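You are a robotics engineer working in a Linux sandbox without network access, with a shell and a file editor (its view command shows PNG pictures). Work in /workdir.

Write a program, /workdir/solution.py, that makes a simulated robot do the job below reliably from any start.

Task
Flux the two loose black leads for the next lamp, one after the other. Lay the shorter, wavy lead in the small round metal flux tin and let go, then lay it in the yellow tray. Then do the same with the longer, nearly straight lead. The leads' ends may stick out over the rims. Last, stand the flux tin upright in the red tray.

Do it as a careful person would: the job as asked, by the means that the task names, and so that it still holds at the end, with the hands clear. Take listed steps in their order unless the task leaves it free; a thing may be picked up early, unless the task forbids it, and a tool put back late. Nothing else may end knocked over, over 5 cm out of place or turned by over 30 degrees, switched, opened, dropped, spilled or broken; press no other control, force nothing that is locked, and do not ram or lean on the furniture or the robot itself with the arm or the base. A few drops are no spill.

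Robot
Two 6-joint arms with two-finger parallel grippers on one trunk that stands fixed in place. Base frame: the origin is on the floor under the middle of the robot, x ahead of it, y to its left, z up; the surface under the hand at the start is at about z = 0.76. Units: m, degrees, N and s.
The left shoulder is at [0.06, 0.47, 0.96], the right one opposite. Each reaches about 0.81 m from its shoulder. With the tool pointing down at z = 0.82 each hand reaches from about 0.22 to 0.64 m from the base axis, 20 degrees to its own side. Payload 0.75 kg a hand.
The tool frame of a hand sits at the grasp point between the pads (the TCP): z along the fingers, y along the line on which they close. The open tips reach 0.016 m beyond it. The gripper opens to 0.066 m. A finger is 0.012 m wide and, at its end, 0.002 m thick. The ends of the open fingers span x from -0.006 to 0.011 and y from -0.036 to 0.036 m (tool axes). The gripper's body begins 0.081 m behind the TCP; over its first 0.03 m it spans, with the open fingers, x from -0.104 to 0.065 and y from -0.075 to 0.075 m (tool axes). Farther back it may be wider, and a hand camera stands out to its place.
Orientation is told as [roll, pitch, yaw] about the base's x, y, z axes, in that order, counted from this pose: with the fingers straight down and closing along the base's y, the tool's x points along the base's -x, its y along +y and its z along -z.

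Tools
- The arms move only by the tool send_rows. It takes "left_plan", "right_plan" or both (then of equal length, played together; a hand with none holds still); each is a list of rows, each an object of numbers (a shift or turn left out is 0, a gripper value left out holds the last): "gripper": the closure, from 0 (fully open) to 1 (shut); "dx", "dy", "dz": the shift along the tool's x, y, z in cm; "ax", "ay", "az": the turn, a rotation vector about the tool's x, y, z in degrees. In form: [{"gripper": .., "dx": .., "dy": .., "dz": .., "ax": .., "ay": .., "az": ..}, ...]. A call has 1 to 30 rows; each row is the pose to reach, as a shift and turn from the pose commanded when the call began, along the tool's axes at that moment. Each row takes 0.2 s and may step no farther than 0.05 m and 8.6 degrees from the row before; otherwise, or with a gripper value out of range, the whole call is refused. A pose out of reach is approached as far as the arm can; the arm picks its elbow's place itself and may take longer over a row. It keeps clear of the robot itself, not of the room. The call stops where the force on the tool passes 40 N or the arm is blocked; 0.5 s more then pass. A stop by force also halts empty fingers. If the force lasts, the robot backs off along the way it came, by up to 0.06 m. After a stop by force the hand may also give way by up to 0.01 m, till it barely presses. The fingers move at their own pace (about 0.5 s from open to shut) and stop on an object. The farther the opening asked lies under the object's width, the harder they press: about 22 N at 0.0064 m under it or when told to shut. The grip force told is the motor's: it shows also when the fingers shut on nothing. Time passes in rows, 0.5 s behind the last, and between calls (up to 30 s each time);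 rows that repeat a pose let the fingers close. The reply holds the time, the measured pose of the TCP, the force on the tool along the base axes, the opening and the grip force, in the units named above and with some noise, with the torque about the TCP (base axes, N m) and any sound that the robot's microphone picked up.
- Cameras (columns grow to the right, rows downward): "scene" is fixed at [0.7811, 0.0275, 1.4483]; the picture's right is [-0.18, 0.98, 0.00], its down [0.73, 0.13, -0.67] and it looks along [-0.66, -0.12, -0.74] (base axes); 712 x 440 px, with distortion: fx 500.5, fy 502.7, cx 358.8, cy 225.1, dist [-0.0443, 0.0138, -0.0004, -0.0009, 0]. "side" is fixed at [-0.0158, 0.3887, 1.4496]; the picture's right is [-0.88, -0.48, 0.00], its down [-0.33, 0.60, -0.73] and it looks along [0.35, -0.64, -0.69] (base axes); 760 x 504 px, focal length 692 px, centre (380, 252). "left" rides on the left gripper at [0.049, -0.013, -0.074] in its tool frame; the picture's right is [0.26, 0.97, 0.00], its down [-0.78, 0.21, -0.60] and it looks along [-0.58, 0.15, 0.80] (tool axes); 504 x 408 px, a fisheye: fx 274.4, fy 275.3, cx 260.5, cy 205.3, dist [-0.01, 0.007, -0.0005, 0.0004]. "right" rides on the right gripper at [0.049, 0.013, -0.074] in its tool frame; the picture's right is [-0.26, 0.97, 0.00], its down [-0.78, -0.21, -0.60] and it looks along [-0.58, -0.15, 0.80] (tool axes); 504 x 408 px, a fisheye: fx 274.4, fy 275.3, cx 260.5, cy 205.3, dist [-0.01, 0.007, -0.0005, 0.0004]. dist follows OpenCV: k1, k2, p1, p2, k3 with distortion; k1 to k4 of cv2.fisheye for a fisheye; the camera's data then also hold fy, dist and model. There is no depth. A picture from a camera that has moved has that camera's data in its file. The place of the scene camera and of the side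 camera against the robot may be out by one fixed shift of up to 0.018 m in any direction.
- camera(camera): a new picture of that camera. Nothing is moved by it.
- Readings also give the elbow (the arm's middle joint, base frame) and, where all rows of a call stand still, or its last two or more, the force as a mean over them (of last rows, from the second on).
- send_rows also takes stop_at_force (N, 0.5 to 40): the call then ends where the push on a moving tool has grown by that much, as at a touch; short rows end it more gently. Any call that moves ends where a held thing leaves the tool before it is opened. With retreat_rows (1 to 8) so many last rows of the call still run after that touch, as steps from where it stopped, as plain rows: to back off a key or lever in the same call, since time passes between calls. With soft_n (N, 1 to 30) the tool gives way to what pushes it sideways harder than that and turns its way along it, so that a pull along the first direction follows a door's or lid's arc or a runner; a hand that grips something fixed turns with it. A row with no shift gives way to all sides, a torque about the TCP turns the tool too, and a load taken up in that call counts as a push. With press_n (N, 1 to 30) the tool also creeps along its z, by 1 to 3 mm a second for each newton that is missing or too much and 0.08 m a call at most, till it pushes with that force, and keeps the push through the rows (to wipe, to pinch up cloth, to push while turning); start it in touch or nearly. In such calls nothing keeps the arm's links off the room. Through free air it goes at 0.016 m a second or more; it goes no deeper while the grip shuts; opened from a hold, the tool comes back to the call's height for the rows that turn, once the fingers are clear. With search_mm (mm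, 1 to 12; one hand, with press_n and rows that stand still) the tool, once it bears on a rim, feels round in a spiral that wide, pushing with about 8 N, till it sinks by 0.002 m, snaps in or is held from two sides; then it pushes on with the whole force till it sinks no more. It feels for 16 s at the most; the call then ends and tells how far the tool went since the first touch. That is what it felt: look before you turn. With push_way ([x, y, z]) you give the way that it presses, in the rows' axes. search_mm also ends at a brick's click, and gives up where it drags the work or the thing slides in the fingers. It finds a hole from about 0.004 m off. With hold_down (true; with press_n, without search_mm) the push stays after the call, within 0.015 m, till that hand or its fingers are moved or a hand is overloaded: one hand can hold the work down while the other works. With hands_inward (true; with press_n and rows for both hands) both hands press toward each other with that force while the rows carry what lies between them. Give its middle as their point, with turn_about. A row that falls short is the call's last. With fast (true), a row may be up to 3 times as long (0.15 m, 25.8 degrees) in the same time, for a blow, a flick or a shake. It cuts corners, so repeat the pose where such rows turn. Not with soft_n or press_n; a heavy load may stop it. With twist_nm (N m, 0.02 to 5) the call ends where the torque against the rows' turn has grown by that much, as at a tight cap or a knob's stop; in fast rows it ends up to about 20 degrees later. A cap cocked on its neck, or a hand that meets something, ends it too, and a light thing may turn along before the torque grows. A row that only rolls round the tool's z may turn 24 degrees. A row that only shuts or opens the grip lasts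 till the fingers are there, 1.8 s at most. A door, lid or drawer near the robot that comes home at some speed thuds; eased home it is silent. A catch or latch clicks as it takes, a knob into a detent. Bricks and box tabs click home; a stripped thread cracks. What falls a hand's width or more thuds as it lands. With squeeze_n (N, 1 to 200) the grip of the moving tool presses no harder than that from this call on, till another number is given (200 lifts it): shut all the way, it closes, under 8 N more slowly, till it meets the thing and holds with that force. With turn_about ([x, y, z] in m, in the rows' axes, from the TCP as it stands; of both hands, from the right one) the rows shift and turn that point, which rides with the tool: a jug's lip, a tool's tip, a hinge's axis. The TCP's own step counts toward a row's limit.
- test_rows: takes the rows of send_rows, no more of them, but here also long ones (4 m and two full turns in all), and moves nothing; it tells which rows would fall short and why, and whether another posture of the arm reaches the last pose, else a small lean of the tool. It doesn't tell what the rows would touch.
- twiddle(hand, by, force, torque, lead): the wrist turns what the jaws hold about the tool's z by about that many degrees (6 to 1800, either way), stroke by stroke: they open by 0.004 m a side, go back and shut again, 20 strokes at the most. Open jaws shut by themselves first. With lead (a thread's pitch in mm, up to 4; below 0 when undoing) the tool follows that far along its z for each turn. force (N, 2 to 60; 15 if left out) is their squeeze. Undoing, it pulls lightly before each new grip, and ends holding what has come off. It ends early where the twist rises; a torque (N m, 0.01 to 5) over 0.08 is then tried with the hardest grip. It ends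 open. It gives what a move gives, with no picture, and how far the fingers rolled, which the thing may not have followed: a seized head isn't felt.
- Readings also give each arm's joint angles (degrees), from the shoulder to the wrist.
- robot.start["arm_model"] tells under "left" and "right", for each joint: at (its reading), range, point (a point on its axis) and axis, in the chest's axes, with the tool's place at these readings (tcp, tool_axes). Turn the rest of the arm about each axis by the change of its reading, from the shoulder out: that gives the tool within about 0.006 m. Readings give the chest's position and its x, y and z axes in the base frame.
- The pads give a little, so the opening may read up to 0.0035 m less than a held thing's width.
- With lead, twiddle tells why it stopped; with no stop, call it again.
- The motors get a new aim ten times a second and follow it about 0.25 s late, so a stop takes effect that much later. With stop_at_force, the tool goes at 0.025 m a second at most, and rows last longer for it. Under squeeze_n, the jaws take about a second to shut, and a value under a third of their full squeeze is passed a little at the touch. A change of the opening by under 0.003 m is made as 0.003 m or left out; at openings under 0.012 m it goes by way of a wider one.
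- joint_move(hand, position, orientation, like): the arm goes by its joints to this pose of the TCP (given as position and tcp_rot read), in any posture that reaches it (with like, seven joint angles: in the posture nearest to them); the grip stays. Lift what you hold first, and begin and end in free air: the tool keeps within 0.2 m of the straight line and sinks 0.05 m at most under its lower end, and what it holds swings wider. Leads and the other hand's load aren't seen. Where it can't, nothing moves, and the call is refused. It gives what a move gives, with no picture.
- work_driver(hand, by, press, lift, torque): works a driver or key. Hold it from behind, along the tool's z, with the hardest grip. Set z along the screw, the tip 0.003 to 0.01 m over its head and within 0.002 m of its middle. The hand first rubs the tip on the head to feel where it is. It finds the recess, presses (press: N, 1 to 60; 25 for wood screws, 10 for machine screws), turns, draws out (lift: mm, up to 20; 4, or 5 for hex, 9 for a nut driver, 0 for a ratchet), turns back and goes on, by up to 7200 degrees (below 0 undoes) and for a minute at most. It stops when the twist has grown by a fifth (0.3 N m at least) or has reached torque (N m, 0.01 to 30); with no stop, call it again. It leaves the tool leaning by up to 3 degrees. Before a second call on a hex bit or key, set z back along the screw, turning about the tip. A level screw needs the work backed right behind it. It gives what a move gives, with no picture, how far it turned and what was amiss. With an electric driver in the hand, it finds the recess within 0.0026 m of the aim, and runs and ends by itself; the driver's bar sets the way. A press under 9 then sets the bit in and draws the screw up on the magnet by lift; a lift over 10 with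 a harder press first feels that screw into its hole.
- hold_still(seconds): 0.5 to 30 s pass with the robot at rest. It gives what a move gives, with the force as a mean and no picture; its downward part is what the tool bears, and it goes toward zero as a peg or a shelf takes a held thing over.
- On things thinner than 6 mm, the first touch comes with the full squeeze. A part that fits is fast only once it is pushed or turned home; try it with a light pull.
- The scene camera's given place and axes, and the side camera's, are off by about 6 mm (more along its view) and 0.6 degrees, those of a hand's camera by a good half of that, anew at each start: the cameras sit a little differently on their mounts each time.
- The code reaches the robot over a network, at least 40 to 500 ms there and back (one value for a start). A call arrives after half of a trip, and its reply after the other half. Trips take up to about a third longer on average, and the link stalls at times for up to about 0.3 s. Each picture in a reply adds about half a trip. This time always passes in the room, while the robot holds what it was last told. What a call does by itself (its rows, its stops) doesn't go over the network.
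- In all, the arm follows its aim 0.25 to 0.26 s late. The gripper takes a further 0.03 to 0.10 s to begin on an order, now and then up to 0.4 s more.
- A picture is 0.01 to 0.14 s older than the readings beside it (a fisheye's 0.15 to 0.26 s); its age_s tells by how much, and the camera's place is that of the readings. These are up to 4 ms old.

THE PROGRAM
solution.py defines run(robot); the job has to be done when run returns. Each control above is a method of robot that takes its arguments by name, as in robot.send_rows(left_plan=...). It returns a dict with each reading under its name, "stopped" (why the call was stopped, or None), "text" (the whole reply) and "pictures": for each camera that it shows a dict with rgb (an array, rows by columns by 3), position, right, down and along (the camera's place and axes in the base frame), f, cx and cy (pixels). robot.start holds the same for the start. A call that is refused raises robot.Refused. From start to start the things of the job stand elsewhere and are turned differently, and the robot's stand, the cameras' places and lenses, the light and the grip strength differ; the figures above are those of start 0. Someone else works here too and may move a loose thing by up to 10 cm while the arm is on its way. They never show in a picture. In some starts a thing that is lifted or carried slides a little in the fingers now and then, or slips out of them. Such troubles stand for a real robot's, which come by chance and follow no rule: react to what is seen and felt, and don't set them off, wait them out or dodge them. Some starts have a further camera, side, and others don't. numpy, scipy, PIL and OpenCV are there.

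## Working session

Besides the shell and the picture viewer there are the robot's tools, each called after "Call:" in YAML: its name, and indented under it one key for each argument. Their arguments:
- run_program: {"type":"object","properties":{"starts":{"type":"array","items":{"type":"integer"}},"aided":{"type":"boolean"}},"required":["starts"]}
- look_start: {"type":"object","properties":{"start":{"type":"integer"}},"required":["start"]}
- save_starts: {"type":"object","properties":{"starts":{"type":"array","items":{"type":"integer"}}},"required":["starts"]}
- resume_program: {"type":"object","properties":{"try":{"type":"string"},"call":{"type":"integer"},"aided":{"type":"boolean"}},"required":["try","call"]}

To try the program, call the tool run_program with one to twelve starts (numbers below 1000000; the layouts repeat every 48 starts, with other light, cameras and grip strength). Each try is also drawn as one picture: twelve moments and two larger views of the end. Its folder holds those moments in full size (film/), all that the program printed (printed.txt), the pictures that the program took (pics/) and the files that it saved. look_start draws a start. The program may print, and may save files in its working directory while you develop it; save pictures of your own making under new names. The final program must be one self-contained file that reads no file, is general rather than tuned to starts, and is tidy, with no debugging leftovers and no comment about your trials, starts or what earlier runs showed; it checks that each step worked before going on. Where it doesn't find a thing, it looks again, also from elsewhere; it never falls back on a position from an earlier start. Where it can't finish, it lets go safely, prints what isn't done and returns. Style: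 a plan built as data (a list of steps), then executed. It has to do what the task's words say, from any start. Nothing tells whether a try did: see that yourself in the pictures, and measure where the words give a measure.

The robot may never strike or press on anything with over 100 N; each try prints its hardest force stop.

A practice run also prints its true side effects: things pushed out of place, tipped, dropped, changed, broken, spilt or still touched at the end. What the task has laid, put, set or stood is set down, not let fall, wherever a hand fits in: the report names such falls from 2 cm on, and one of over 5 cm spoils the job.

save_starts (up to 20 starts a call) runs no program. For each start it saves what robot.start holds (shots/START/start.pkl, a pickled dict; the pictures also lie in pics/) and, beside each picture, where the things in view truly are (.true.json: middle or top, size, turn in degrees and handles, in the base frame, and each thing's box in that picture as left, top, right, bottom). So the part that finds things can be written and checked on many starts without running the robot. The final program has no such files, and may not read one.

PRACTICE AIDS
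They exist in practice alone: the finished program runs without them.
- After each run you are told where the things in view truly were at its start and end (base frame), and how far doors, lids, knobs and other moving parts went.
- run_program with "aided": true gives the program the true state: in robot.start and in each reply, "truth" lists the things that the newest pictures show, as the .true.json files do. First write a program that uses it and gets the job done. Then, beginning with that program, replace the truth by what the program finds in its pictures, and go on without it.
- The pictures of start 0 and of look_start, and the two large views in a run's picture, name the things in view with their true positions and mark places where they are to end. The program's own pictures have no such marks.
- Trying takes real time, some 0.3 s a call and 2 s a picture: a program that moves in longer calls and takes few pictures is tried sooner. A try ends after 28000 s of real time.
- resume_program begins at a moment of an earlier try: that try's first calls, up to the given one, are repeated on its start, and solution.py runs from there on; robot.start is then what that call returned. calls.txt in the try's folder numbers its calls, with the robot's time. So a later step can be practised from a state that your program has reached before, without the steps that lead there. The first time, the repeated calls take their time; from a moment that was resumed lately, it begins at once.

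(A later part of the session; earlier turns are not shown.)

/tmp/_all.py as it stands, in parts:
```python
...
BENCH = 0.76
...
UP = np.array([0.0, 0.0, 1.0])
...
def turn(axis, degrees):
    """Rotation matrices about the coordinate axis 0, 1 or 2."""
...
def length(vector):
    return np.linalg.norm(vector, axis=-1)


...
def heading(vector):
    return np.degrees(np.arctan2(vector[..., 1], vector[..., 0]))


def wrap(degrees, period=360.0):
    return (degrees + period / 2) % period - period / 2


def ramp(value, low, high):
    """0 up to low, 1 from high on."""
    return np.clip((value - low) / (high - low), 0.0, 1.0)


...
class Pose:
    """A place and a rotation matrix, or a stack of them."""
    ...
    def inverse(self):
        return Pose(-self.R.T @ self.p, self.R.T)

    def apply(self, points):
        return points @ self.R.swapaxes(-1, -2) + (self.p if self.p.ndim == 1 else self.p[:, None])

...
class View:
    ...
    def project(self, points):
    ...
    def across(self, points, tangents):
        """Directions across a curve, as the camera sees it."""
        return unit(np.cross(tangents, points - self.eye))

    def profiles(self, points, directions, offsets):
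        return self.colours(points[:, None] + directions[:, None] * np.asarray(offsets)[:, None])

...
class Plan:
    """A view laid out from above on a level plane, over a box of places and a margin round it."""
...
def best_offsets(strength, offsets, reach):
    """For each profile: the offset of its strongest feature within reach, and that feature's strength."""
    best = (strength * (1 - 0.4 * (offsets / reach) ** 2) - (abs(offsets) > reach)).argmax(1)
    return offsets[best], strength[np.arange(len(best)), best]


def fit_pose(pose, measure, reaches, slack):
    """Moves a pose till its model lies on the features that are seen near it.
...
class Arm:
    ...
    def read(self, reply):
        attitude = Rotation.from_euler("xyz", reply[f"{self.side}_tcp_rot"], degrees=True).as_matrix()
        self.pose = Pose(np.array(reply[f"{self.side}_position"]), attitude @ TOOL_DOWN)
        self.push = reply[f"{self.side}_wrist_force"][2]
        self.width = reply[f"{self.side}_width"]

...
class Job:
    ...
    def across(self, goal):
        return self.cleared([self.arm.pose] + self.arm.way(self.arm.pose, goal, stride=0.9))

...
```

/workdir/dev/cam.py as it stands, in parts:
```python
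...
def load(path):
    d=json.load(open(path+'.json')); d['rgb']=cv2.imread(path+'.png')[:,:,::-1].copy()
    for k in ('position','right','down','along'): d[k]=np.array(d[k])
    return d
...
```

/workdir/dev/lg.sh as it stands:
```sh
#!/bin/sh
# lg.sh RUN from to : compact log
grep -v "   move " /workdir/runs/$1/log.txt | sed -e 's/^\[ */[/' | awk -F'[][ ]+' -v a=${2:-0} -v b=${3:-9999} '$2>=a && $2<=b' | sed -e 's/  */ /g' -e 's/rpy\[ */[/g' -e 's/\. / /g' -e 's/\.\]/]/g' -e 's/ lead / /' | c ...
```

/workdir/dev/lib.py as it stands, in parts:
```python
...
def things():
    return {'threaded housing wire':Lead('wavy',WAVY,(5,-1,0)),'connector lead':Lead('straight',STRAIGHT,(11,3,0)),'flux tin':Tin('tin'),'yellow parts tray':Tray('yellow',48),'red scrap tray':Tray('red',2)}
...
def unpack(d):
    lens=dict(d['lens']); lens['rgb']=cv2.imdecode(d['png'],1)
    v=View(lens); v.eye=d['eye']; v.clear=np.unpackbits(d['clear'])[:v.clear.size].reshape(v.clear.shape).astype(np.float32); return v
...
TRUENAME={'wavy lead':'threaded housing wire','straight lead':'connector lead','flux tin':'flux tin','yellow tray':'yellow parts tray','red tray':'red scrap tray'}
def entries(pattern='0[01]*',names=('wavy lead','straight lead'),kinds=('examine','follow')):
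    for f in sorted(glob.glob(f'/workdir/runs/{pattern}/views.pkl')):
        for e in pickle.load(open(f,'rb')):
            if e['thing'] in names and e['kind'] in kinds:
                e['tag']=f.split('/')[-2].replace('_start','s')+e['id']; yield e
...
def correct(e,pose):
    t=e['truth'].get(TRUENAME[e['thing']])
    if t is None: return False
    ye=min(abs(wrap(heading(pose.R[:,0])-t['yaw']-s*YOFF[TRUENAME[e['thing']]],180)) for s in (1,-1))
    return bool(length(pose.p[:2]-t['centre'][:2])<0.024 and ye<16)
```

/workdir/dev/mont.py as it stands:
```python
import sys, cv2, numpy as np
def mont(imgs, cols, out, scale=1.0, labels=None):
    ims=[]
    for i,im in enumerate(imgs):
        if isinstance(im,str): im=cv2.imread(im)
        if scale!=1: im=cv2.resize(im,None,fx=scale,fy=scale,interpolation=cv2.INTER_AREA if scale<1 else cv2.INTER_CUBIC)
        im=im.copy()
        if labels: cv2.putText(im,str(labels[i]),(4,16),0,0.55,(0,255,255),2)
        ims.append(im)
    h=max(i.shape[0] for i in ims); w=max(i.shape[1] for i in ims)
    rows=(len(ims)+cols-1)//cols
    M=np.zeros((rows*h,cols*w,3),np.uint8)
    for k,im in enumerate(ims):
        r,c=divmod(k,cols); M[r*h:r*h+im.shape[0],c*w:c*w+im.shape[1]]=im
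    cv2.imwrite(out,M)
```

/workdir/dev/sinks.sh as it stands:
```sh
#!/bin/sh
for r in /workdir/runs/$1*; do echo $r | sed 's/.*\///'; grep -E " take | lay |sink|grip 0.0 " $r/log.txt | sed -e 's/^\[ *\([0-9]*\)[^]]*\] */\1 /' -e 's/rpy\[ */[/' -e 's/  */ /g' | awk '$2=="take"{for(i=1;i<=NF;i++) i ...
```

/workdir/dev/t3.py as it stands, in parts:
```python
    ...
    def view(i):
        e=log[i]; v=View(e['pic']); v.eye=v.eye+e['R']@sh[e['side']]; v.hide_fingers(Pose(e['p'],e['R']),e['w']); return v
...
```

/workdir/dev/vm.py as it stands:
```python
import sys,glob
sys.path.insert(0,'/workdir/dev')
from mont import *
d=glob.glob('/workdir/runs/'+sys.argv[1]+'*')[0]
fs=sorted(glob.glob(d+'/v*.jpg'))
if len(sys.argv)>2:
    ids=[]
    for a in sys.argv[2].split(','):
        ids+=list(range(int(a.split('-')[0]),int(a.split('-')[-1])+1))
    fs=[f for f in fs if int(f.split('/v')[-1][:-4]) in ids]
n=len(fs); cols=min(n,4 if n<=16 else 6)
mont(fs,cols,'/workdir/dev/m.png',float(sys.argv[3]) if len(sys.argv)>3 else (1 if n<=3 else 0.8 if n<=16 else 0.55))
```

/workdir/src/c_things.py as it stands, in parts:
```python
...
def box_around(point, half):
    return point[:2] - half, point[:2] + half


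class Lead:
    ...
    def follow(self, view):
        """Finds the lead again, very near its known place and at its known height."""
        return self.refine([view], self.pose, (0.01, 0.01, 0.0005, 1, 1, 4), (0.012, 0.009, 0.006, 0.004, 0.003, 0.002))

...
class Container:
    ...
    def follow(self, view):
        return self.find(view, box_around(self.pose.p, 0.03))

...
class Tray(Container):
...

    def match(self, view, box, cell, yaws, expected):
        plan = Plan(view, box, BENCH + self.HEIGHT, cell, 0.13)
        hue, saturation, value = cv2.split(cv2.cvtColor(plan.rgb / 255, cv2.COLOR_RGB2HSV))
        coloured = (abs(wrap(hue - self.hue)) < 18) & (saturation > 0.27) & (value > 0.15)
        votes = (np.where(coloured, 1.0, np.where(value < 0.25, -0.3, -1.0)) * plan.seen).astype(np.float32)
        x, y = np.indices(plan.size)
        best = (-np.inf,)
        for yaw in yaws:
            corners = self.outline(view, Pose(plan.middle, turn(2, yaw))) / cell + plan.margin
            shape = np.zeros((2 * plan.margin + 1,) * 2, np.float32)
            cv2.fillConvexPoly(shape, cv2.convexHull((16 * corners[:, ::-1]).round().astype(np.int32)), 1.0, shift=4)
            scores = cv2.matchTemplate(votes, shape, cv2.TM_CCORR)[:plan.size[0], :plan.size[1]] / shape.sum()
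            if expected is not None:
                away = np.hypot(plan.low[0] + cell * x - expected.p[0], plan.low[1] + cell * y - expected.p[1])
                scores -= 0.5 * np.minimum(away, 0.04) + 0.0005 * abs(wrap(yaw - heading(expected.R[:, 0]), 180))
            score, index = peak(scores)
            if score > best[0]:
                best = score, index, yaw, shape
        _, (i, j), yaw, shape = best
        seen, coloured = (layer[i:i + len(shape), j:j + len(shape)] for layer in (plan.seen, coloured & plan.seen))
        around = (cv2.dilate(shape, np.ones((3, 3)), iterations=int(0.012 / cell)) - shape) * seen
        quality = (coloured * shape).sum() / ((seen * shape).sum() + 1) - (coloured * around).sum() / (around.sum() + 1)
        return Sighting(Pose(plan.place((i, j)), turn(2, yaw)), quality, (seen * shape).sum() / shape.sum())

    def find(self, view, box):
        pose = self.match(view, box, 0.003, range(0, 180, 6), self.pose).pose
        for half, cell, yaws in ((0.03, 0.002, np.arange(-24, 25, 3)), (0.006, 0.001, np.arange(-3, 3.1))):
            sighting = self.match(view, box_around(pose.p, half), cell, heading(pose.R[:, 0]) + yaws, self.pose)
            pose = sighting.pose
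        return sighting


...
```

```bash
cd /workdir; sh dev/lg.sh 011_start10 0 40 230; cd dev; python vm.py 011_start10 1-4 1; python - <<'E'
import json,glob
for n in range(0,34):
    fs=glob.glob(f'../shots/{n}/**/*scene.true.json',recursive=True)
    t=json.load(open(fs[0]))
    if isinstance(t,dict): t=t.get('things',t)
    if n==0: print([x['name'] for x in t])
    print(n,[(x['name'][:6],[round(v*1000) for v in x.get('centre',x.get('top',[]))][:2],x.get('yaw')) for x in t if x['name'] in ('flux tin','connector lead','threaded housing wire')], [[round(v*1000) for v in x.get('centre',[])][:2] for x in t if 'fan' in x['name']])
E
```

```text
[0 0.0] start wavy (253,51,763.0) [1 -0 -98]
[0 0.0] start straight (414,-155,762.9) [0 -2 -66]
[0 0.0] start flux tin (391,-16,783.0) [-0 0 -0]
[0 0.0] start yellow tray (467,90,788.0) [0 0 174]
[0 0.0] start red tray (520,-78,788.0) [0 0 90]
[0 0.0] STEP the wavy into the flux tin
[3 11.2] v01 examine flux tin q0.96 s1.00 (385,-12,783.0) [-0 -0 -0] d[ 0 -0 0] 0.1s TRUE [385 -15 771] yaw -175.0 tilt 0 z [0.76, 0.783]
[7 20.2] v02 examine wavy q0.90 s1.00 (252,43,762.3) [0 -2 -97] d[-1 -7 -1] 0.1s TRUE [245 45 764] yaw -95.0 tilt 0 z [0.757, 0.772]
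[12 38.2] v03 examine wavy q0.85 s1.00 (242,36,762.8) [-0 1 -97] d[-10 -7 1] 0.8s TRUE [245 45 764] yaw -95.0 tilt 0 z [0.757, 0.772]
[12 38.2] take left cost 23.5 (233,36,778.9) [-7 -10 -79] open 0.022 grounded True anchor [ 1 -11 -1]
[14 44.2] v04 follow wavy q0.79 s0.91 (241,37,762.4) [-0 1 -97] d[-0 1 -0] 0.0s TRUE [245 45 764] yaw -95.0 tilt 0 z [0.757, 0.772]
[24 57.7] sink 22 touch=True tipz=760.0 788.6/7 786.9/6 784.1/5 781.7/5 779.5/6 777.5/6 777.3/9 777.2/14 777.3/4
[25 59.6] REPLY None {'heard': 'thud'}
[25 59.6] grip 0.0 -> 0.0 push 0.7 z 777.6
[25 59.6] FAILED the wavy isn't in the fingers
[26 61.4] grip 0.014 -> 0.014 push 0.1 z 778.0
[31 68.9] v05 examine wavy q0.30 s0.75 (237,91,763.0) [180 -0 -66] d[-4 54 1] 0.8s TRUE [183 39 91] yaw 148.0 tilt 0 z [0.025, 0.158]
[40 90.4] v06 examine wavy q0.43 s0.69 (209,-281,763.0) [-180 -0 -80] d[-38 -8 -0] 0.7s TRUE [181 39 91] yaw 150.0 tilt 0 z [0.025, 0.157]
['threaded housing wire', 'flux tin', 'yellow parts tray', 'connector lead', 'red scrap tray', 'board offcut', 'board offcut', 'long-nose pliers', 'insulation scrap', 'long-nose pliers handle', 'board offcut', 'bag of black screws', 'wire stripper', 'wire stripper handle', 'tester switch', 'board offcut']
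0 [('thread', [345, 22], 89.0), ('flux t', [258, -31], 142.0), ('connec', [301, -244], 34.0)] []
1 [('thread', [233, 60], -51.0), ('flux t', [258, -104], -27.0), ('connec', [331, -343], 94.0)] []
2 [('thread', [283, 68], 117.0), ('flux t', [297, -73], -84.0), ('connec', [273, -220], -127.0)] [[500, -460], [454, -420], [500, -460]]
3 [('thread', [292, -57], 144.0), ('flux t', [402, -116], 105.0), ('connec', [455, -305], -127.0)] []
4 [('thread', [258, 1], 129.0), ('flux t', [343, -47], 166.0), ('connec', [265, -233], 128.0)] []
5 [('thread', [257, 105], -110.0), ('flux t', [294, -57], -112.0), ('connec', [369, -208], 39.0)] []
6 [('thread', [275, -7], -97.0), ('flux t', [349, -129], -84.0), ('connec', [270, -242], -122.0)] [[500, -510]]
7 [('thread', [292, 115], -123.0), ('flux t', [244, -36], -63.0), ('connec', [302, -197], -156.0)] [[454, -420], [500, -460]]
8 [('thread', [307, 120], 46.0), ('flux t', [329, -24], 36.0), ('connec', [315, -151], -10.0)] []
9 [('thread', [263, 155], -152.0), ('flux t', [325, -53], -41.0), ('connec', [366, -245], 59.0)] []
10 [('thread', [245, 45], -95.0), ('flux t', [385, -15], -175.0), ('connec', [402, -155], 127.0)] []
11 [('thread', [276, 17], -80.0), ('flux t', [284, -178], -6.0), ('connec', [378, -321], -120.0)] [[500, -510], [454, -470], [500, -510]]
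12 [('thread', [232, 82], -92.0), ('flux t', [311, -52], 116.0), ('connec', [312, -201], -75.0)] [[500, -460], [500, -460], [454, -420]]
13 [('thread', [279, 72], -131.0), ('flux t', [333, -45], 106.0), ('connec', [343, -233], -78.0)] []
14 [('thread', [285, 103], -70.0), ('flux t', [249, -48], -49.0), ('connec', [367, -226], 34.0)] []
15 [('thread', [351, 72], 72.0), ('flux t', [295, -67], 120.0), ('connec', [402, -254], 103.0)] []
16 [('thread', [302, 110], 109.0), ('flux t', [295, -35], -130.0), ('connec', [381, -240], 136.0)] []
17 [('thread', [264, 100], 70.0), ('flux t', [288, -39], -51.0), ('connec', [338, -219], 53.0)] []
18 [('thread', [223, -4], 93.0), ('flux t', [290, -13], -107.0), ('connec', [356, -239], -154.0)] []
19 [('thread', [275, 56], -116.0), ('flux t', [285, -84], -39.0), ('connec', [321, -183], 34.0)] []
20 [('thread', [325, 122], 81.0), ('flux t', [297, -30], -132.0), ('connec', [364, -237], 175.0)] []
21 [('thread', [328, 54], 79.0), ('flux t', [327, -109], 6.0), ('connec', [303, -281], 133.0)] []
22 [('thread', [369, 71], -54.0), ('flux t', [321, -61], 12.0), ('connec', [310, -303], 178.0)] [[504, -470], [550, -510], [550, -510]]
23 [('thread', [302, 11], 97.0), ('flux t', [314, -201], 171.0), ('connec', [249, -201], 110.0)] []
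24 [('thread', [298, 95], -167.0), ('flux t', [324, -37], 162.0), ('connec', [292, -287], 139.0)] [[504, -420]]
25 [('thread', [316, 87], -31.0), ('flux t', [292, -178], -92.0), ('connec', [379, -272], 33.0)] []
26 [('thread', [351, 145], 122.0), ('flux t', [262, -30], 114.0), ('connec', [231, -201], 125.0)] []
27 [('thread', [307, 100], -175.0), ('flux t', [318, -24], -36.0), ('connec', [414, -264], -96.0)] []
28 [('thread', [247, 59], 77.0), ('flux t', [335, -51], -74.0), ('connec', [430, -202], -160.0)] []
29 [('thread', [213, 60], 68.0), ('flux t', [312, -64], 165.0), ('connec', [294, -256], 167.0)] []
30 [('thread', [270, 144], -32.0), ('flux t', [234, -79], -87.0), ('connec', [295, -211], -43.0)] [[454, -420]]
31 [('thread', [260, 9], 80.0), ('flux t', [281, -115], 61.0), ('connec', [339, -249], 136.0)] []
32 [('thread', [255, 94], -42.0), ('flux t', [328, -166], -57.0), ('connec', [296, -260], -155.0)] [[500, -460], [500, -460], [454, -420]]
33 [('thread', [214, 178], 82.0), ('flux t', [278, -81], 50.0), ('connec', [270, -197], 50.0)] []
```

View /workdir/dev/m.png

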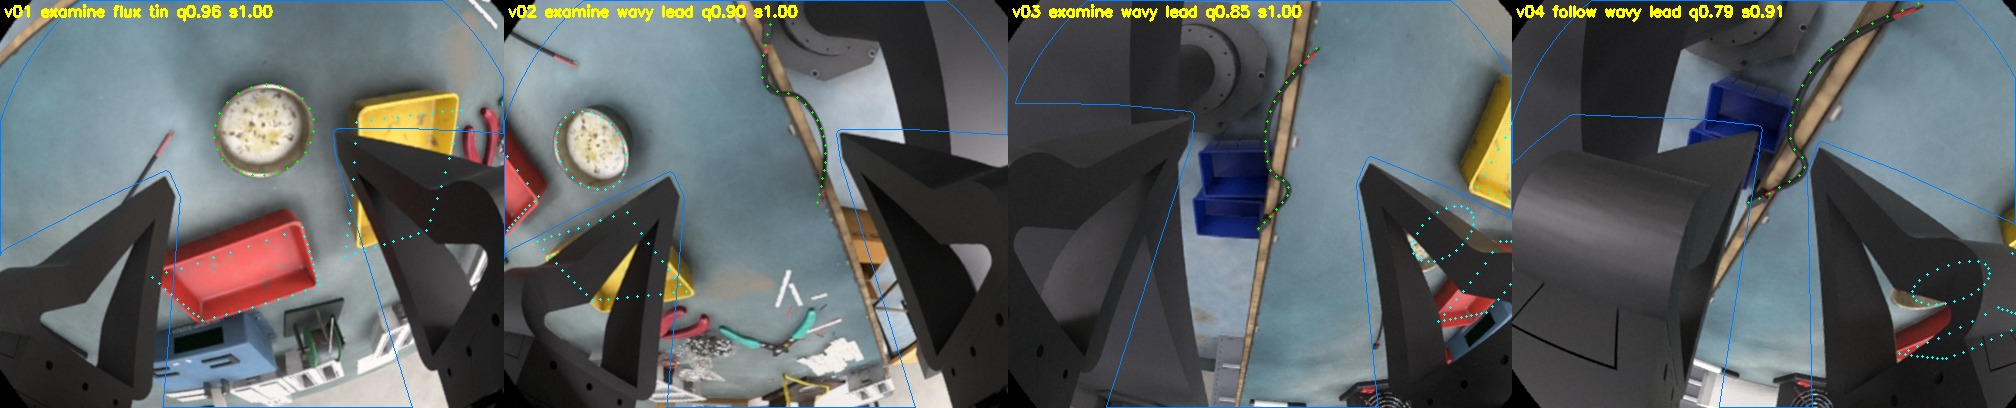

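```bash
cd /workdir; sh dev/sinks.sh 011 | cut -c1-150
```

```text
011_start10
  12 Tl (233,36,778.9) [-7.-10. gT T tipz=760.0 84.1/5 81.7/5 79.5/6 77.5/6 77.3/9 77.2/14 77.3/4 w=0.0
011_start21
  7 Tr (332,68,780.5) [-17.-10. gT T tipz=765.3 87.5/4 85.4/5 82.6/6 81.3/7 81.2/10 81.2/12 82.0/-1 w=0.0
  25 Tr (334,65,778.9) [-7.-10. gT T tipz=764.2 89.1/5 87.0/5 84.7/6 83.0/5 81.3/8 81.3/11 81.5/5 w=0.0035
  58 Tl (323,-74,799.9) [16.-12. gF F tipz=783.3 09.6/6 06.9/5 04.1/5 04.2/4 02.5/5 00.1/6 w=0.0035
  90 Tr (298,-264,777.0) [0.0. gT T tipz=759.4 86.3/6 84.0/7 81.7/7 79.7/6 77.2/6 76.3/12 76.4/-2 w=0.0027
  119 Tr (321,-96,800.1) [0.0. gF F tipz=783.1 08.7/5 07.0/6 05.4/4 03.9/5 02.2/6 01.1/6 00.1/8 w=0.0027
  145 Tr (338,-113,796.6) [0.0. gF F tipz=779.2 07.5/5 05.1/6 01.9/5 99.8/6 98.6/6 96.2/5 w=0.0027
  160 L (445,37,805.6) T tipz=793.7 14.6/2 12.1/4 12.7/4 09.5/4 08.8/4 09.0/4 09.0/-1
  176 Tr (327,-143,789.0) [-8.-0. gF F tipz=772.1 98.9/6 96.2/5 95.2/6 92.9/6 91.1/7 88.9/6 w=0.0023
  189 L (484,-156,791.9) T tipz=776.9 97.6/4 97.1/5 95.7/6 94.7/7 94.1/7 93.5/8 93.7/-0
011_start25
  7 Tr (316,75,779.3) [17.-10. gT T tipz=765.6 85.7/5 84.1/6 81.6/5 80.5/7 80.5/9 80.5/12 82.2/-0 w=0.0032
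  53 Tr (266,-148,799.1) [0.10. gF F tipz=783.4 08.7/6 06.9/6 04.6/6 02.8/7 01.3/7 99.4/6 w=0.0
  69 Tr (264,-147,799.1) [0.10. gF F tipz=783.2 09.4/6 07.2/6 04.6/6 02.6/5 01.2/6 99.3/6 w=0.0029
  82 L (442,36,796.4) T tipz=786.8 05.2/5 03.5/6 03.3/6 02.2/7 01.9/7 00.2/8 00.2/-1
  114 Tr (378,-273,777.0) [0.0. gT T tipz=760.0 85.2/6 82.5/6 80.7/5 78.9/6 77.3/5 76.7/12 77.0/-2 w=0.0029
  141 Tr (283,-167,795.0) [0.0. gF F tipz=776.8 05.1/7 03.3/6 01.0/6 99.2/6 97.6/7 95.9/6 93.8/7 w=0.0029
  171 Tr (274,-182,788.9) [8.0. gF F tipz=772.7 97.6/6 95.6/6 93.3/7 90.8/6 89.5/6 w=0.0032
  183 L (420,-148,791.9) T tipz=779.4 00.4/5 99.0/6 97.9/6 97.3/7 96.8/8 96.0/9 96.2/-2
011_start3
  7 Tr (296,-53,777.0) [0.0. gT T tipz=758.9 83.6/5 81.0/5 78.7/5 76.8/4 75.8/7 75.8/11 75.9/-2 w=0.0036
  38 Tr (404,-115,790.9) [0.0. gF F tipz=774.6 00.6/5 97.7/4 96.3/4 94.1/6 91.6/5 w=0.0036
  66 Tr (458,-293,777.0) [0.0. gT T tipz=760.0 84.9/5 82.6/5 80.2/5 78.2/6 77.1/8 77.0/12 77.0/-1 w=0.0026
  95 Tr (400,-135,797.6) [-0.10. gF F tipz=781.6 08.4/6 05.3/5 04.0/5 01.8/5 99.6/5 97.6/6 w=0.003
  122 Tr (376,-143,789.0) [-8.-0. gF F tipz=771.9 97.7/4 96.4/6 94.1/5 91.5/6 89.7/6 88.7/6 w=0.0033
  135 L (489,-165,791.9) T tipz=775.8 96.8/5 95.5/6 94.7/6 93.6/7 92.9/9 92.7/10 92.6/-2
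011_start32
  7 Tr (255,77,778.9) [-7.-10. gT T tipz=770.4 88.8/4 87.7/4 87.7/4 87.8/4 87.7/-2 w=0.0
  22 Tr (256,76,778.9) [-7.-10. gT T tipz=763.1 85.1/4 82.8/5 81.8/5 79.5/8 79.5/10 79.5/12 80.4/-1 w=0.0033
  52 Tr (324,-173,793.1) [-7.0. gF F tipz=776.5 02.1/6 99.8/6 97.8/5 95.7/5 93.4/6 w=0.0036
  83 Tr (287,-264,777.0) [0.0. gT T tipz=759.7 84.6/6 82.7/6 80.2/6 78.4/6 76.8/9 76.7/17 76.7/3 w=0.003
  112 Tr (360,-184,800.0) [0.0. gF F tipz=783.1 11.0/6 08.3/6 06.0/6 04.0/5 01.8/6 00.1/6 w=0.003
  137 Tr (318,-193,800.0) [0.0. gF F tipz=782.8 09.9/6 07.9/6 06.1/6 03.9/6 01.9/7 99.8/6 w=0.003
  163 Tr (334,-177,796.5) [0.0. gF F tipz=780.2 06.2/5 03.9/5 01.2/6 98.9/5 97.2/6 w=0.0026
  190 Tr (315,-201,789.0) [8.-0. gF F tipz=772.1 97.9/6 95.4/6 93.4/5 91.7/5 88.9/6 w=0.003
  219 Tr (309,-110,789.0) [8.-0. gF F tipz=772.1 99.0/6 96.4/7 94.4/6 92.4/5 90.3/6 88.9/6 w=0.0033
  234 L (443,-101,791.9) T tipz=777.0 99.1/5 96.0/5 95.2/6 94.7/7 94.1/7 93.8/10 93.8/1
011_start4
  7 Tr (269,1,777.0) [0.0. gT T tipz=761.8 85.3/4 84.0/5 82.5/4 80.3/5 79.0/4 78.7/10 78.8/-2 w=0.0025
  41 Tl (339,-48,791.0) [-7.-10. gF F tipz=774.1 01.3/5 99.5/6 94.8/4 93.8/5 91.4/5 w=0.0036
  73 Tr (266,-228,778.5) [-7.0. gT T tipz=762.1 85.7/5 84.5/6 81.8/6 80.3/7 79.0/10 78.9/15 78.9/2 w=0.0029
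  108 Tl (332,-52,796.8) [-7.-10. gF F tipz=779.7 09.5/6 02.2/2 02.1/4 99.9/5 98.4/5 97.0/5 w=0.0029
  134 Tr (351,-81,789.0) [8.-0. gF F tipz=771.6 99.2/5 97.7/4 95.4/5 93.7/6 91.9/5 88.4/5 w=0.0036
  148 L (458,-114,791.9) T tipz=775.7 98.0/5 95.8/5 95.0/6 94.0/6 93.5/6 93.1/8 92.5/-3
011_start5
  12 Tl (241,93,778.9) [-7.-10. gT T tipz=764.7 89.2/6 86.1/6 84.0/5 82.8/6 81.8/10 82.0/-0 w=0.0036
  25 L (282,-64,801.8) T tipz=792.8 15.2/-5 12.9/-4 13.1/-3 11.9/-2 10.9/-3 10.4/-2 10.2/-2
  41 Tl (282,-70,792.7) [7.-10. gF F tipz=776.1 02.8/5 00.4/6 99.5/5 95.4/5 94.8/5 93.4/7 w=0.0032
  72 Tr (365,-220,777.0) [0.0. gT T tipz=760.5 85.5/5 83.4/6 81.2/6 79.2/5 77.5/7 77.3/13 77.5/-2 w=0.0029
  104 Tl (286,-57,797.1) [0.-10. gF F tipz=780.2 07.7/5 05.9/5 04.1/6 01.6/5 99.6/5 97.6/5 w=0.0011
  134 Tr (301,-95,789.0) [8.0. gF F tipz=771.9 99.7/6 98.1/5 95.9/5 93.4/6 92.6/5 89.7/5 88.8/6 w=0.0022
  148 L (468,-104,791.9) T tipz=775.2 96.6/5 94.9/4 93.8/6 93.0/8 92.3/8 91.8/8 92.0/-1
011_start6
  7 Tr (272,-26,778.4) [7.0. gT T tipz=757.2 79.1/4 77.2/5 75.4/6 74.3/7 74.2/9 74.2/13 74.1/-0 w=0.0036
  42 Tr (351,-142,795.1) [-0.10. gF F tipz=779.3 05.8/4 04.2/6 02.8/6 99.9/5 98.3/6 95.9/6 95.4/5 w=0.0034
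  74 Tr (261,-258,776.0) [-0.10. gT T tipz=760.7 86.6/7 84.0/6 82.4/7 80.3/6 78.0/6 76.6/12 76.7/-1 w=0.0029
  100 Tr (358,-146,800.4) [0.0. gF F tipz=783.3 10.1/6 08.2/6 06.0/6 04.0/6 02.6/4 00.3/6 w=0.0026
  117 Tr (360,-150,800.2) [0.0. gF F tipz=783.6 10.9/6 07.9/5 06.5/6 04.3/6 02.8/6 00.6/5 w=0.0
  133 Tr (359,-147,801.5) [0.0. gF F tipz=785.0 11.8/6 09.7/6 07.7/6 05.4/6 03.4/6 02.0/6 w=0.0
  149 Tr (359,-147,801.3) [0.0. gF F tipz=784.0 11.8/6 09.5/5 08.2/6 06.1/6 03.4/7 02.2/5 01.0/5 w=0.0
  166 Tr (343,-139,799.1) [0.0. gF F tipz=782.0 08.5/5 06.5/7 04.3/6 02.4/6 00.3/6 99.0/6 w=0.0029
  300 Tl (334,-13,777.4) [-0.-10. gT T tipz=757.8 84.6/5 80.9/5 80.3/5 77.1/4 75.3/6 75.3/9 75.2/1 w=0.0029
  334 Tr (336,-120,788.9) [-8.0. gF F tipz=772.3 99.9/6 97.3/5 95.4/6 92.6/6 90.5/6 89.1/6 w=0.0041
  347 L (449,-150,791.9) T tipz=780.6 01.6/5 00.9/6 00.2/7 99.0/9 98.2/10 97.3/11 97.5/-1
```

```bash
cd /workdir/dev; cat > t16.py <<'E'
from lib import *
import sys
def colouredness(self, rgb):
    hue, saturation, value = cv2.split(cv2.cvtColor(rgb / 255, cv2.COLOR_RGB2HSV))
    return ramp(-abs(wrap(hue - self.hue)), -26, -14) * ramp(saturation, 0.15, 0.4) * ramp(value, 0.1, 0.2)
def edge_points(self, view, pose):
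    eye = pose.inverse().apply(view.eye)
    outward = np.repeat(turn(2, np.arange(4) * 90.0)[..., 0], 12, 0)
    along = np.cross(UP, outward)
    half = np.append(self.HALF, 0)
    rim = outward * half + along * half * np.tile(np.linspace(-0.8, 0.8, 12), 4)[:, None]
    foot = rim - 0.005 * outward - self.HEIGHT * UP
    slant = np.cross(along, rim - foot)
    points = np.where((((eye - rim) * slant).sum(1) > 0)[:, None], foot, rim)
    return pose.apply(points), along @ pose.R.T
def measure(self, view, pose, reach):
    points, tangents = edge_points(self, view, pose)
    inward = view.across(points, tangents)
    offsets = np.linspace(-reach, reach, 31)
    (inside, seen), (outside, also) = (view.profiles(points, inward, offsets + s * 0.0012) for s in (1, -1))
    found, rise = best_offsets((colouredness(self, inside) - colouredness(self, outside)) * seen * also, offsets, reach)
    return points, inward, found, ramp(rise, 0.2, 0.7)
ims=[];E=[]
for e in entries('01[01]*',('yellow tray','red tray')):
    t=e['truth'].get(TRUENAME[e['thing']])
    if t is None: continue
    tray=things()[TRUENAME[e['thing']]]; v=unpack(e['views'][0]); p0=Pose(*e['after'])
    p=fit_pose(p0,partial(measure,tray,v),(0.02,0.015,0.01,0.006,0.004,0.003),(0.02,0.02,0.003,2,2,5))
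    c=np.array(t['centre'])
    e0=(p0.p-c)[:2]*1000; e1=(p.p-c)[:2]*1000
    E.append((length(e0),length(e1)))
    print(e['tag'],e['kind'][:3],e['thing'][:3],e0.round(0),e1.round(0),'dz %.0f'%((p.p[2]-0.788)*1000),'tilt',(np.degrees(p.R[:2,2])).round(0),'dyaw %.0f %.0f'%(wrap(heading(p0.R[:,0])-t['yaw'],180),wrap(heading(p.R[:,0])-t['yaw'],180)))
    if length(e0-e1)>8:
        im=np.ascontiguousarray(v.lens['rgb'][:,:,::-1])
        for pose,col in ((p0,(255,0,0)),(p,(0,255,0))):
            for q in v.project(edge_points(tray,v,pose)[0]): cv2.circle(im,(int(q[0]),int(q[1])),2,col,-1)
        cv2.putText(im,e['tag'],(4,16),0,0.6,(0,255,255),2); ims.append(im)
E=np.array(E); print(np.median(E,0),np.percentile(E,90,axis=0),E.max(0),len(ims))
ims=ims[:12]
while len(ims)%4: ims.append(ims[0]*0)
cv2.imwrite('m.png',cv2.resize(np.vstack([np.hstack(ims[i:i+4]) for i in range(0,len(ims),4)]),None,fx=0.8,fy=0.8,interpolation=cv2.INTER_AREA))
E
python t16.py > o.txt; tail -1 o.txt; grep -E "011s(6|21|25|32)" o.txt
```

```text
[7.1797 6.4372] [13.3604 10.9848] [17.0757 26.582 ] 5
011s21v08 exa yel [-6.  4.] [-3.  3.] dz -1 tilt [ 2. -2.] dyaw -3 -2
011s21v11 fol yel [-5. -2.] [-5. -2.] dz -0 tilt [-0. -0.] dyaw 3 3
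011s21v22 fol yel [  2. -11.] [ 3. -6.] dz -3 tilt [-0.  1.] dyaw -5 -5
011s21v23 fol yel [ 5. -8.] [ 6. -5.] dz -1 tilt [1. 0.] dyaw -5 -5
011s21v25 exa red [-5.  4.] [-4.  3.] dz 0 tilt [ 1. -2.] dyaw -3 -2
011s21v27 fol red [-4. -4.] [-3.  0.] dz -3 tilt [ 0. -0.] dyaw 0 -2
011s25v06 exa yel [-1.  6.] [-1.  4.] dz 2 tilt [ 1. -3.] dyaw -4 -4
011s25v13 fol yel [1. 1.] [ 2. -2.] dz 2 tilt [ 1. -1.] dyaw -4 -5
011s25v22 fol yel [6. 3.] [5. 2.] dz 2 tilt [-0. -1.] dyaw -4 -6
011s25v23 fol yel [10.  6.] [9. 6.] dz 1 tilt [ 0. -1.] dyaw -1 -1
011s25v25 exa red [-4. 12.] [-4. 10.] dz -2 tilt [ 0. -1.] dyaw -3 -4
011s25v27 fol red [-3. 13.] [-2. 13.] dz 1 tilt [ 0. -1.] dyaw -3 -4
011s32v08 exa yel [ 4. -5.] [ 2. -6.] dz 3 tilt [-2.  2.] dyaw 2 1
011s32v10 fol yel [-10.  -2.] [-10.  -3.] dz 0 tilt [ 0. -0.] dyaw 3 3
011s32v23 fol yel [-12.  -5.] [-11.  -5.] dz -1 tilt [-0.  0.] dyaw 2 1
011s32v24 fol yel [-7. -5.] [-7. -5.] dz 2 tilt [-0. -0.] dyaw 1 1
011s32v26 exa red [-2. -6.] [-4. -5.] dz 6 tilt [-1.  2.] dyaw 2 1
011s32v35 fol red [-6. -5.] [-5. -6.] dz 0 tilt [-0. -0.] dyaw 0 -0
011s32v36 fol red [-6. -4.] [-5. -4.] dz 1 tilt [-0. -0.] dyaw 1 1
011s6v06 exa yel [ -1. -17.] [  2. -11.] dz -10 tilt [-1.  5.] dyaw 3 2
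011s6v07 exa yel [ -1. -13.] [  4. -12.] dz -7 tilt [-0.  5.] dyaw 3 2
011s6v09 fol yel [-8.  2.] [-3. -3.] dz -6 tilt [1. 0.] dyaw 11 7
011s6v10 fol yel [-7.  4.] [ 0. -7.] dz -9 tilt [1. 1.] dyaw 11 3
011s6v25 fol yel [ 1. -7.] [ 3. -7.] dz -3 tilt [1. 0.] dyaw 2 3
011s6v26 fol yel [-15.  -3.] [-6. -7.] dz -11 tilt [1. 2.] dyaw 3 1
011s6v27 fol yel [  2. -17.] [-2. -7.] dz -12 tilt [1. 2.] dyaw 0 3
011s6v28 fol yel [-15.  -4.] [-5. -6.] dz -11 tilt [1. 3.] dyaw 3 1
011s6v48 fol yel [1. 6.] [-1.  8.] dz -8 tilt [-1. -3.] dyaw 3 1
011s6v49 fol yel [4. 5.] [4. 6.] dz -1 tilt [ 0. -0.] dyaw 3 3
011s6v51 exa red [  1. -14.] [  2. -14.] dz -3 tilt [-0.  2.] dyaw 5 3
011s6v53 fol red [  8. -15.] [  7. -11.] dz 2 tilt [-0.  1.] dyaw 2 2
```

View /workdir/dev/m.png

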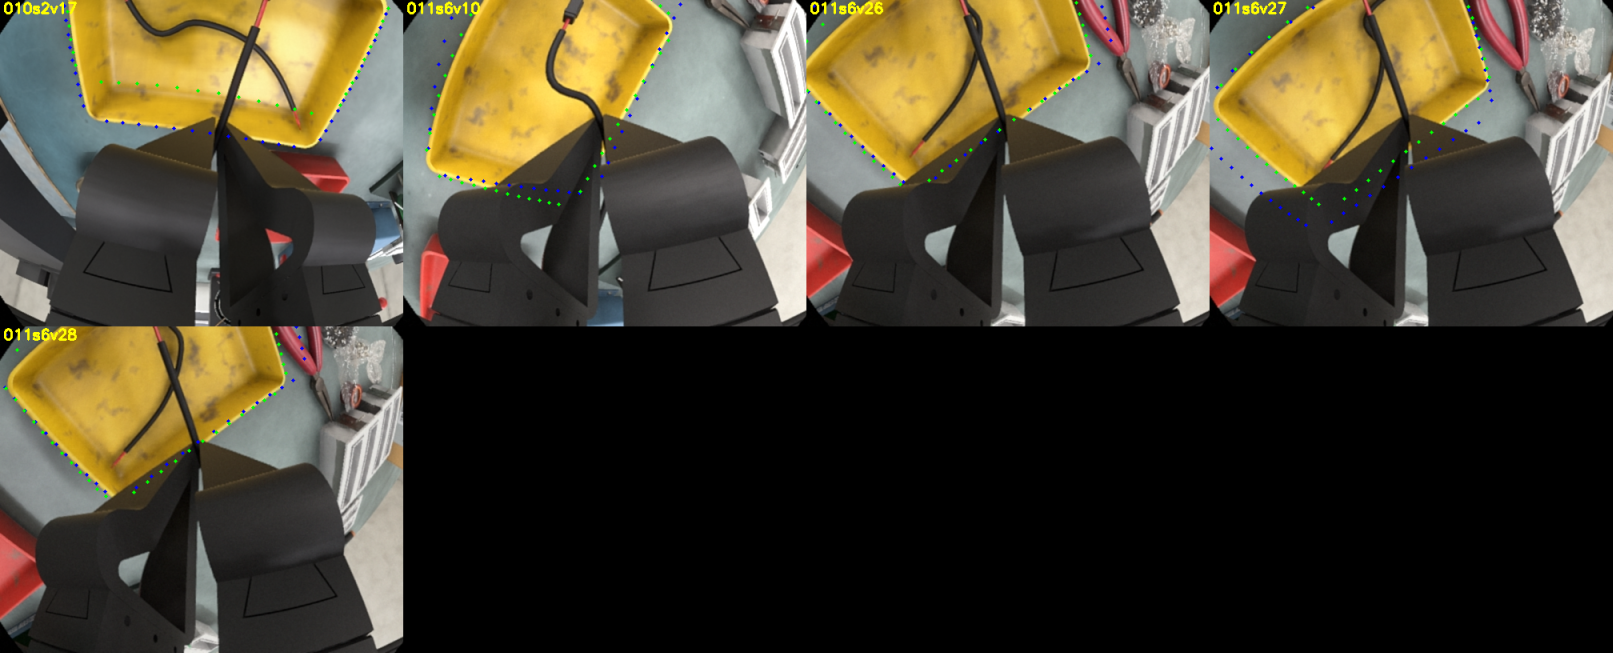

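```bash
cd /workdir; python - <<'E'
import re
p='src/c_things.py'; s=open(p).read()
s=s.replace('''    def match(self, view, box, cell, yaws, expected):
        plan = Plan(view, box, BENCH + self.HEIGHT, cell, 0.13)
''','''    def match(self, view, box, height, cell, yaws):
        """The pose at which the tray's outline covers most of its colour, with its rim at that height."""
        plan = Plan(view, box, height, cell, 0.13)
''')
s=s.replace('''            if expected is not None:
                away = np.hypot(plan.low[0] + cell * x - expected.p[0], plan.low[1] + cell * y - expected.p[1])
                scores -= 0.5 * np.minimum(away, 0.04) + 0.0005 * abs(wrap(yaw - heading(expected.R[:, 0]), 180))
''','''            if self.pose is not None:
                away = np.hypot(plan.low[0] + cell * x - self.pose.p[0], plan.low[1] + cell * y - self.pose.p[1])
                scores -= 0.5 * np.minimum(away, 0.04) + 0.0005 * abs(wrap(yaw - heading(self.pose.R[:, 0]), 180))
''')
s=s.replace('''        pose = self.match(view, box, 0.003, range(0, 180, 6), self.pose).pose
        for half, cell, yaws in ((0.03, 0.002, np.arange(-24, 25, 3)), (0.006, 0.001, np.arange(-3, 3.1))):
            sighting = self.match(view, box_around(pose.p, half), cell, heading(pose.R[:, 0]) + yaws, self.pose)
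            pose = sighting.pose
        return sighting
''','''        """Looks for the tray on the bench; it may seem higher or lower, since a hand's height is read roughly."""
        rim = BENCH + self.HEIGHT
        rough = self.match(view, box, rim, 0.003, range(0, 180, 6)).pose
        yaws = heading(rough.R[:, 0]) + np.arange(-20, 21, 2)
        sighting = max((self.match(view, box_around(rough.p, 0.03), rim + off, 0.0015, yaws)
                        for off in ((-0.01, -0.005, 0, 0.005, 0.01) if view.fisheye else (0,))),
                       key=lambda sighting: sighting.quality - 3 * abs(sighting.pose.p[2] - rim))
        sighting.pose.p[2] = rim
        return sighting
''')
open(p,'w').write(s)
E
cd dev; cat > t17.py <<'E'
from lib import *
import time
E=[]
for e in entries('01[01]*',('yellow tray','red tray')):
    t=e['truth'].get(TRUENAME[e['thing']])
    if t is None: continue
    tray=things()[TRUENAME[e['thing']]]; v=unpack(e['views'][0]); p0=Pose(*e['after']); tray.pose=Pose(*e['before'])
    t0=time.time(); s=tray.follow(v); p=s.pose; dt=time.time()-t0
    c=np.array(t['centre'])
    e0=(p0.p-c)[:2]*1000; e1=(p.p-c)[:2]*1000
    E.append((length(e0),length(e1),dt))
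    print(e['tag'],e['kind'][:3],e['thing'][:3],e0.round(0),e1.round(0),'q %.2f'%s.quality,'dyaw %.0f %.0f'%(wrap(heading(p0.R[:,0])-t['yaw'],180),wrap(heading(p.R[:,0])-t['yaw'],180)))
E=np.array(E); print(np.median(E,0),np.percentile(E,90,axis=0),E.max(0))
E
python t17.py > o.txt; tail -1 o.txt; grep -E "011s(6|21)|010s2v" o.txt
```

```text
[7.1797 6.3801 0.2138] [13.3604 11.6886  0.233 ] [17.0757 17.4361  0.2428]
010s2v07 exa yel [-2.  1.] [-2.  1.] q 0.96 dyaw 1 0
010s2v09 fol yel [-2. -1.] [-2. -1.] q 0.94 dyaw 0 0
010s2v17 fol yel [-3.  1.] [-4.  0.] q 0.93 dyaw 2 0
010s2v19 exa red [-2.  2.] [-2.  2.] q 0.94 dyaw 2 0
010s2v21 fol red [1. 2.] [1. 2.] q 0.95 dyaw -3 -4
011s21v08 exa yel [-6.  4.] [-5.  4.] q 0.94 dyaw -3 -6
011s21v11 fol yel [-5. -2.] [-3. -3.] q 0.94 dyaw 3 2
011s21v22 fol yel [  2. -11.] [  1. -10.] q 0.93 dyaw -5 -6
011s21v23 fol yel [ 5. -8.] [ 5. -8.] q 0.94 dyaw -5 -6
011s21v25 exa red [-5.  4.] [-5.  4.] q 0.94 dyaw -3 -2
011s21v27 fol red [-4. -4.] [-3. -5.] q 0.96 dyaw 0 0
011s6v06 exa yel [ -1. -17.] [  4. -17.] q 0.92 dyaw 3 4
011s6v07 exa yel [ -1. -13.] [  2. -13.] q 0.92 dyaw 3 4
011s6v09 fol yel [-8.  2.] [-5. -1.] q 0.93 dyaw 11 8
011s6v10 fol yel [-7.  4.] [ 1. -9.] q 0.95 dyaw 11 4
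011s6v25 fol yel [ 1. -7.] [ 1. -7.] q 0.93 dyaw 2 2
011s6v26 fol yel [-15.  -3.] [-10.  -9.] q 0.92 dyaw 3 -2
011s6v27 fol yel [  2. -17.] [-1. -9.] q 0.93 dyaw 0 4
011s6v28 fol yel [-15.  -4.] [-10.  -5.] q 0.89 dyaw 3 4
011s6v48 fol yel [1. 6.] [1. 6.] q 0.83 dyaw 3 4
011s6v49 fol yel [4. 5.] [4. 5.] q 0.93 dyaw 3 4
011s6v51 exa red [  1. -14.] [  2. -15.] q 0.95 dyaw 5 3
011s6v53 fol red [  8. -15.] [ 6. -9.] q 0.96 dyaw 2 1
```

```bash
cd /workdir/dev; cat t13.py; cat > t18.py <<'E'
from lib import *
import re,sys
good=[];bad=[]
for f in sorted(glob.glob('/workdir/runs/'+sys.argv[1]+'/log.txt')):
    q={m[0]:(float(m[1]),float(m[2])) for m in re.findall(r'(v\d+) examine \w+ lead q(\S+) s(\S+)',open(f).read())}
    for e in entries(f.split('/')[-2],kinds=('examine',)):
        if e['id'] in q: (good if correct(e,Pose(*e['after'])) else bad).append((q[e['id']],e['tag'],e['thing'][0]))
print('good',[x for x in sorted(good)][:12]); print('bad',sorted(bad)[::-1][:14], len(good),len(bad))
E
python t18.py '011*'
```

```text
from lib import *
T=things()
part=int(sys.argv[1]); pat=sys.argv[2] if len(sys.argv)>2 else '0[01]*'
for n,e in enumerate(entries(pat,kinds=('examine',))):
    if n%2!=part: continue
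    th=T[TRUENAME[e['thing']]]; th.pose=Pose(*e['before']); views=[unpack(v) for v in e['views']]; cs=containers_of(e)
    s=th.examine(views,cs); ok=correct(e,s.pose); acc=s.quality>=th.GOOD and s.seen>0.3
    rpy=Rotation.from_matrix(s.pose.R).as_euler('xyz',degrees=True); dz=(s.pose.p[2]-e['after'][0][2])*1000
    if ok!=acc or (ok and (abs(dz)>3 or s.quality<0.85)):
        print(f"{e['tag']:10s} {e['thing'][0]} ok{int(ok)} q{s.quality:.2f} s{s.seen:.1f} z{s.pose.p[2]*1000-760:3.0f} dz{dz:3.0f} r{rpy[0]:4.0f} p{rpy[1]:3.0f}",flush=True)
good [((0.64, 1.0), '011s6v29', 's'), ((0.66, 1.0), '011s6v32', 's'), ((0.66, 1.0), '011s6v38', 's'), ((0.67, 1.0), '011s25v08', 'w'), ((0.67, 1.0), '011s6v33', 's'), ((0.68, 1.0), '011s6v40', 's'), ((0.69, 1.0), '011s25v07', 'w'), ((0.69, 1.0), '011s6v30', 's'), ((0.7, 1.0), '011s25v14', 'w'), ((0.72, 1.0), '011s6v45', 's'), ((0.73, 1.0), '011s6v46', 's'), ((0.75, 1.0), '011s5v25', 's')]
bad [((0.88, 0.38), '011s10v41', 'w'), ((0.88, 0.38), '011s10v07', 'w'), ((0.85, 0.48), '011s6v34', 's'), ((0.76, 1.0), '011s25v29', 'w'), ((0.73, 0.53), '011s10v12', 'w'), ((0.72, 0.85), '011s6v41', 's'), ((0.71, 0.41), '011s10v43', 'w'), ((0.67, 0.44), '011s10v26', 'w'), ((0.67, 0.44), '011s10v15', 'w'), ((0.66, 0.27), '011s6v36', 's'), ((0.65, 0.47), '011s10v19', 'w'), ((0.62, 0.53), '011s10v36', 'w'), ((0.6, 0.59), '011s10v09', 'w'), ((0.59, 0.79), '011s6v43', 's')] 86 55
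```

```bash
cd /workdir/dev; python vm.py 011_start25 7,8,14,29 1; cp m.png m2.png; sh lg.sh 011_start25 20 70 200 | grep -E "examine|follow|take"; sh lg.sh 011_start25 180 300 200 | grep -E "examine|follow|take|STEP|res"; sh lg.sh 011_start6 180 320 200 | grep -E "v29|v3[0-3]|v41|v45|v46"
```

```text
[23 51.8] v04 follow flux tin q0.98 s0.71 (289,-170,783.1) [0 -0 0] d[-0 0 0] 0.1s TRUE [ 292 -178 771] yaw -92.0 tilt 0 z [0.76, 0.783]
[35 70.6] v05 examine wavy q0.94 s1.00 (285,-159,786.9) [37 17 -53] d[-3 3 -3] 0.8s TRUE [ 296 -168 787] yaw -47.0 tilt 0 z [0.76, 0.813]
[37 78.6] v06 examine yellow tray q0.89 s0.96 (495,53,788.0) [0 0 4] d[0 0 0] 0.1s TRUE [496 47 774] yaw 8.0 tilt 0 z [0.76, 0.788]
[42 95.9] v07 examine wavy q0.69 s1.00 (284,-176,787.4) [36 17 -50] d[ -1 -17 1] 1.0s TRUE [ 296 -168 787] yaw -47.0 tilt 0 z [0.76, 0.813]
[46 102.7] v08 examine wavy q0.67 s1.00 (285,-177,787.3) [37 18 -51] d[ -0 -17 0] 0.9s TRUE [ 296 -168 787] yaw -47.0 tilt 0 z [0.76, 0.813]
[53 122.5] v09 examine wavy q0.95 s1.00 (289,-157,774.4) [-24 19 -54] d[-30 -9 11] 1.0s TRUE [ 296 -168 787] yaw -47.0 tilt 0 z [0.76, 0.813]
[53 122.5] take right cost 24.4 (266,-148,799.1) [0 10 130] open 0.022 grounded False anchor [-15 -13 -2]
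[55 128.5] v10 follow wavy q0.79 s0.97 (292,-168,774.6) [-24 19 -51] d[ 3 -12 0] 0.0s TRUE [ 296 -168 787] yaw -47.0 tilt 0 z [0.76, 0.813]
[69 150.0] v11 examine wavy q0.85 s1.00 (280,-172,786.3) [131 21 -38] d[-12 -3 13] 0.9s TRUE [ 280 -187 783] yaw -46.0 tilt 0 z [0.76, 0.807]
[69 150.0] take right cost 29.6 (264,-147,799.1) [0 10 142] open 0.022 grounded False anchor [-19 -15 -0]
[183 373.4] v27 follow red tray q0.95 s0.36 (441,-125,788.0) [0 0 32] d[1 1 0] 0.1s TRUE [ 444 -138 774] yaw 35.0 tilt 0 z [0.76, 0.788]
[195 392.0] v28 examine flux tin q1.00 s1.00 (435,-113,783.1) [-0 -0 0] d[-0 0 0] 0.1s TRUE [ 440 -124 775] yaw -94.0 tilt 0 z [0.764, 0.787]
[195 392.0] result True
[195 392.0] STEP the wavy into the yellow tray
[199 400.6] v29 examine wavy q0.76 s1.00 (480,37,804.6) [-27 -15 -63] d[13 3 25] 1.1s TRUE [473 42 778] yaw 8.0 tilt 0 z [0.764, 0.793]
[199 400.6] result True
[199 400.6] STEP the straight into the yellow tray
[203 409.5] v30 examine straight q0.95 s1.00 (499,45,796.0) [-81 -6 144] d[-1 1 0] 1.1s TRUE [507 45 788] yaw -18.0 tilt 0 z [0.776, 0.8]
[203 409.5] result True
[197 288.3] v29 examine straight q0.64 s1.00 (332,-29,763.0) [-0 -0 -39] d[ 5 -11 -5] 1.1s TRUE [325 -14 764] yaw 152.0 tilt 0 z [0.76, 0.768]
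[204 302.5] v30 examine straight q0.69 s1.00 (334,-5,763.1) [180 -0 -39] d[13 22 0] 1.1s TRUE [325 -14 764] yaw 152.0 tilt 0 z [0.76, 0.768]
[208 309.9] v31 examine straight q0.35 s1.00 (477,198,763.0) [-180 0 18] d[-31 26 0] 1.1s TRUE [325 -14 764] yaw 152.0 tilt 0 z [0.76, 0.768]
[214 320.6] v32 examine straight q0.66 s1.00 (334,-5,763.1) [180 -0 -39] d[3 1 0] 1.1s TRUE [325 -14 764] yaw 152.0 tilt 0 z [0.76, 0.768]
[220 329.6] v33 examine straight q0.67 s1.00 (334,-4,763.1) [180 -0 -40] d[15 10 0] 1.1s TRUE [325 -14 764] yaw 152.0 tilt 0 z [0.76, 0.768]
[272 442.0] v41 examine straight q0.72 s0.85 (205,-306,763.0) [180 -0 93] d[ -1 -33 0] 1.1s TRUE [325 -14 764] yaw 152.0 tilt 0 z [0.76, 0.768]
[294 479.8] v45 examine straight q0.72 s1.00 (341,-31,763.0) [-0 -0 141] d[10 -4 -0] 1.0s TRUE [325 -14 764] yaw 152.0 tilt 0 z [0.76, 0.768]
[300 498.0] v46 examine straight q0.73 s1.00 (323,-8,763.0) [-0 -0 -41] d[-18 22 0] 1.0s TRUE [325 -14 764] yaw 152.0 tilt 0 z [0.76, 0.768]
```

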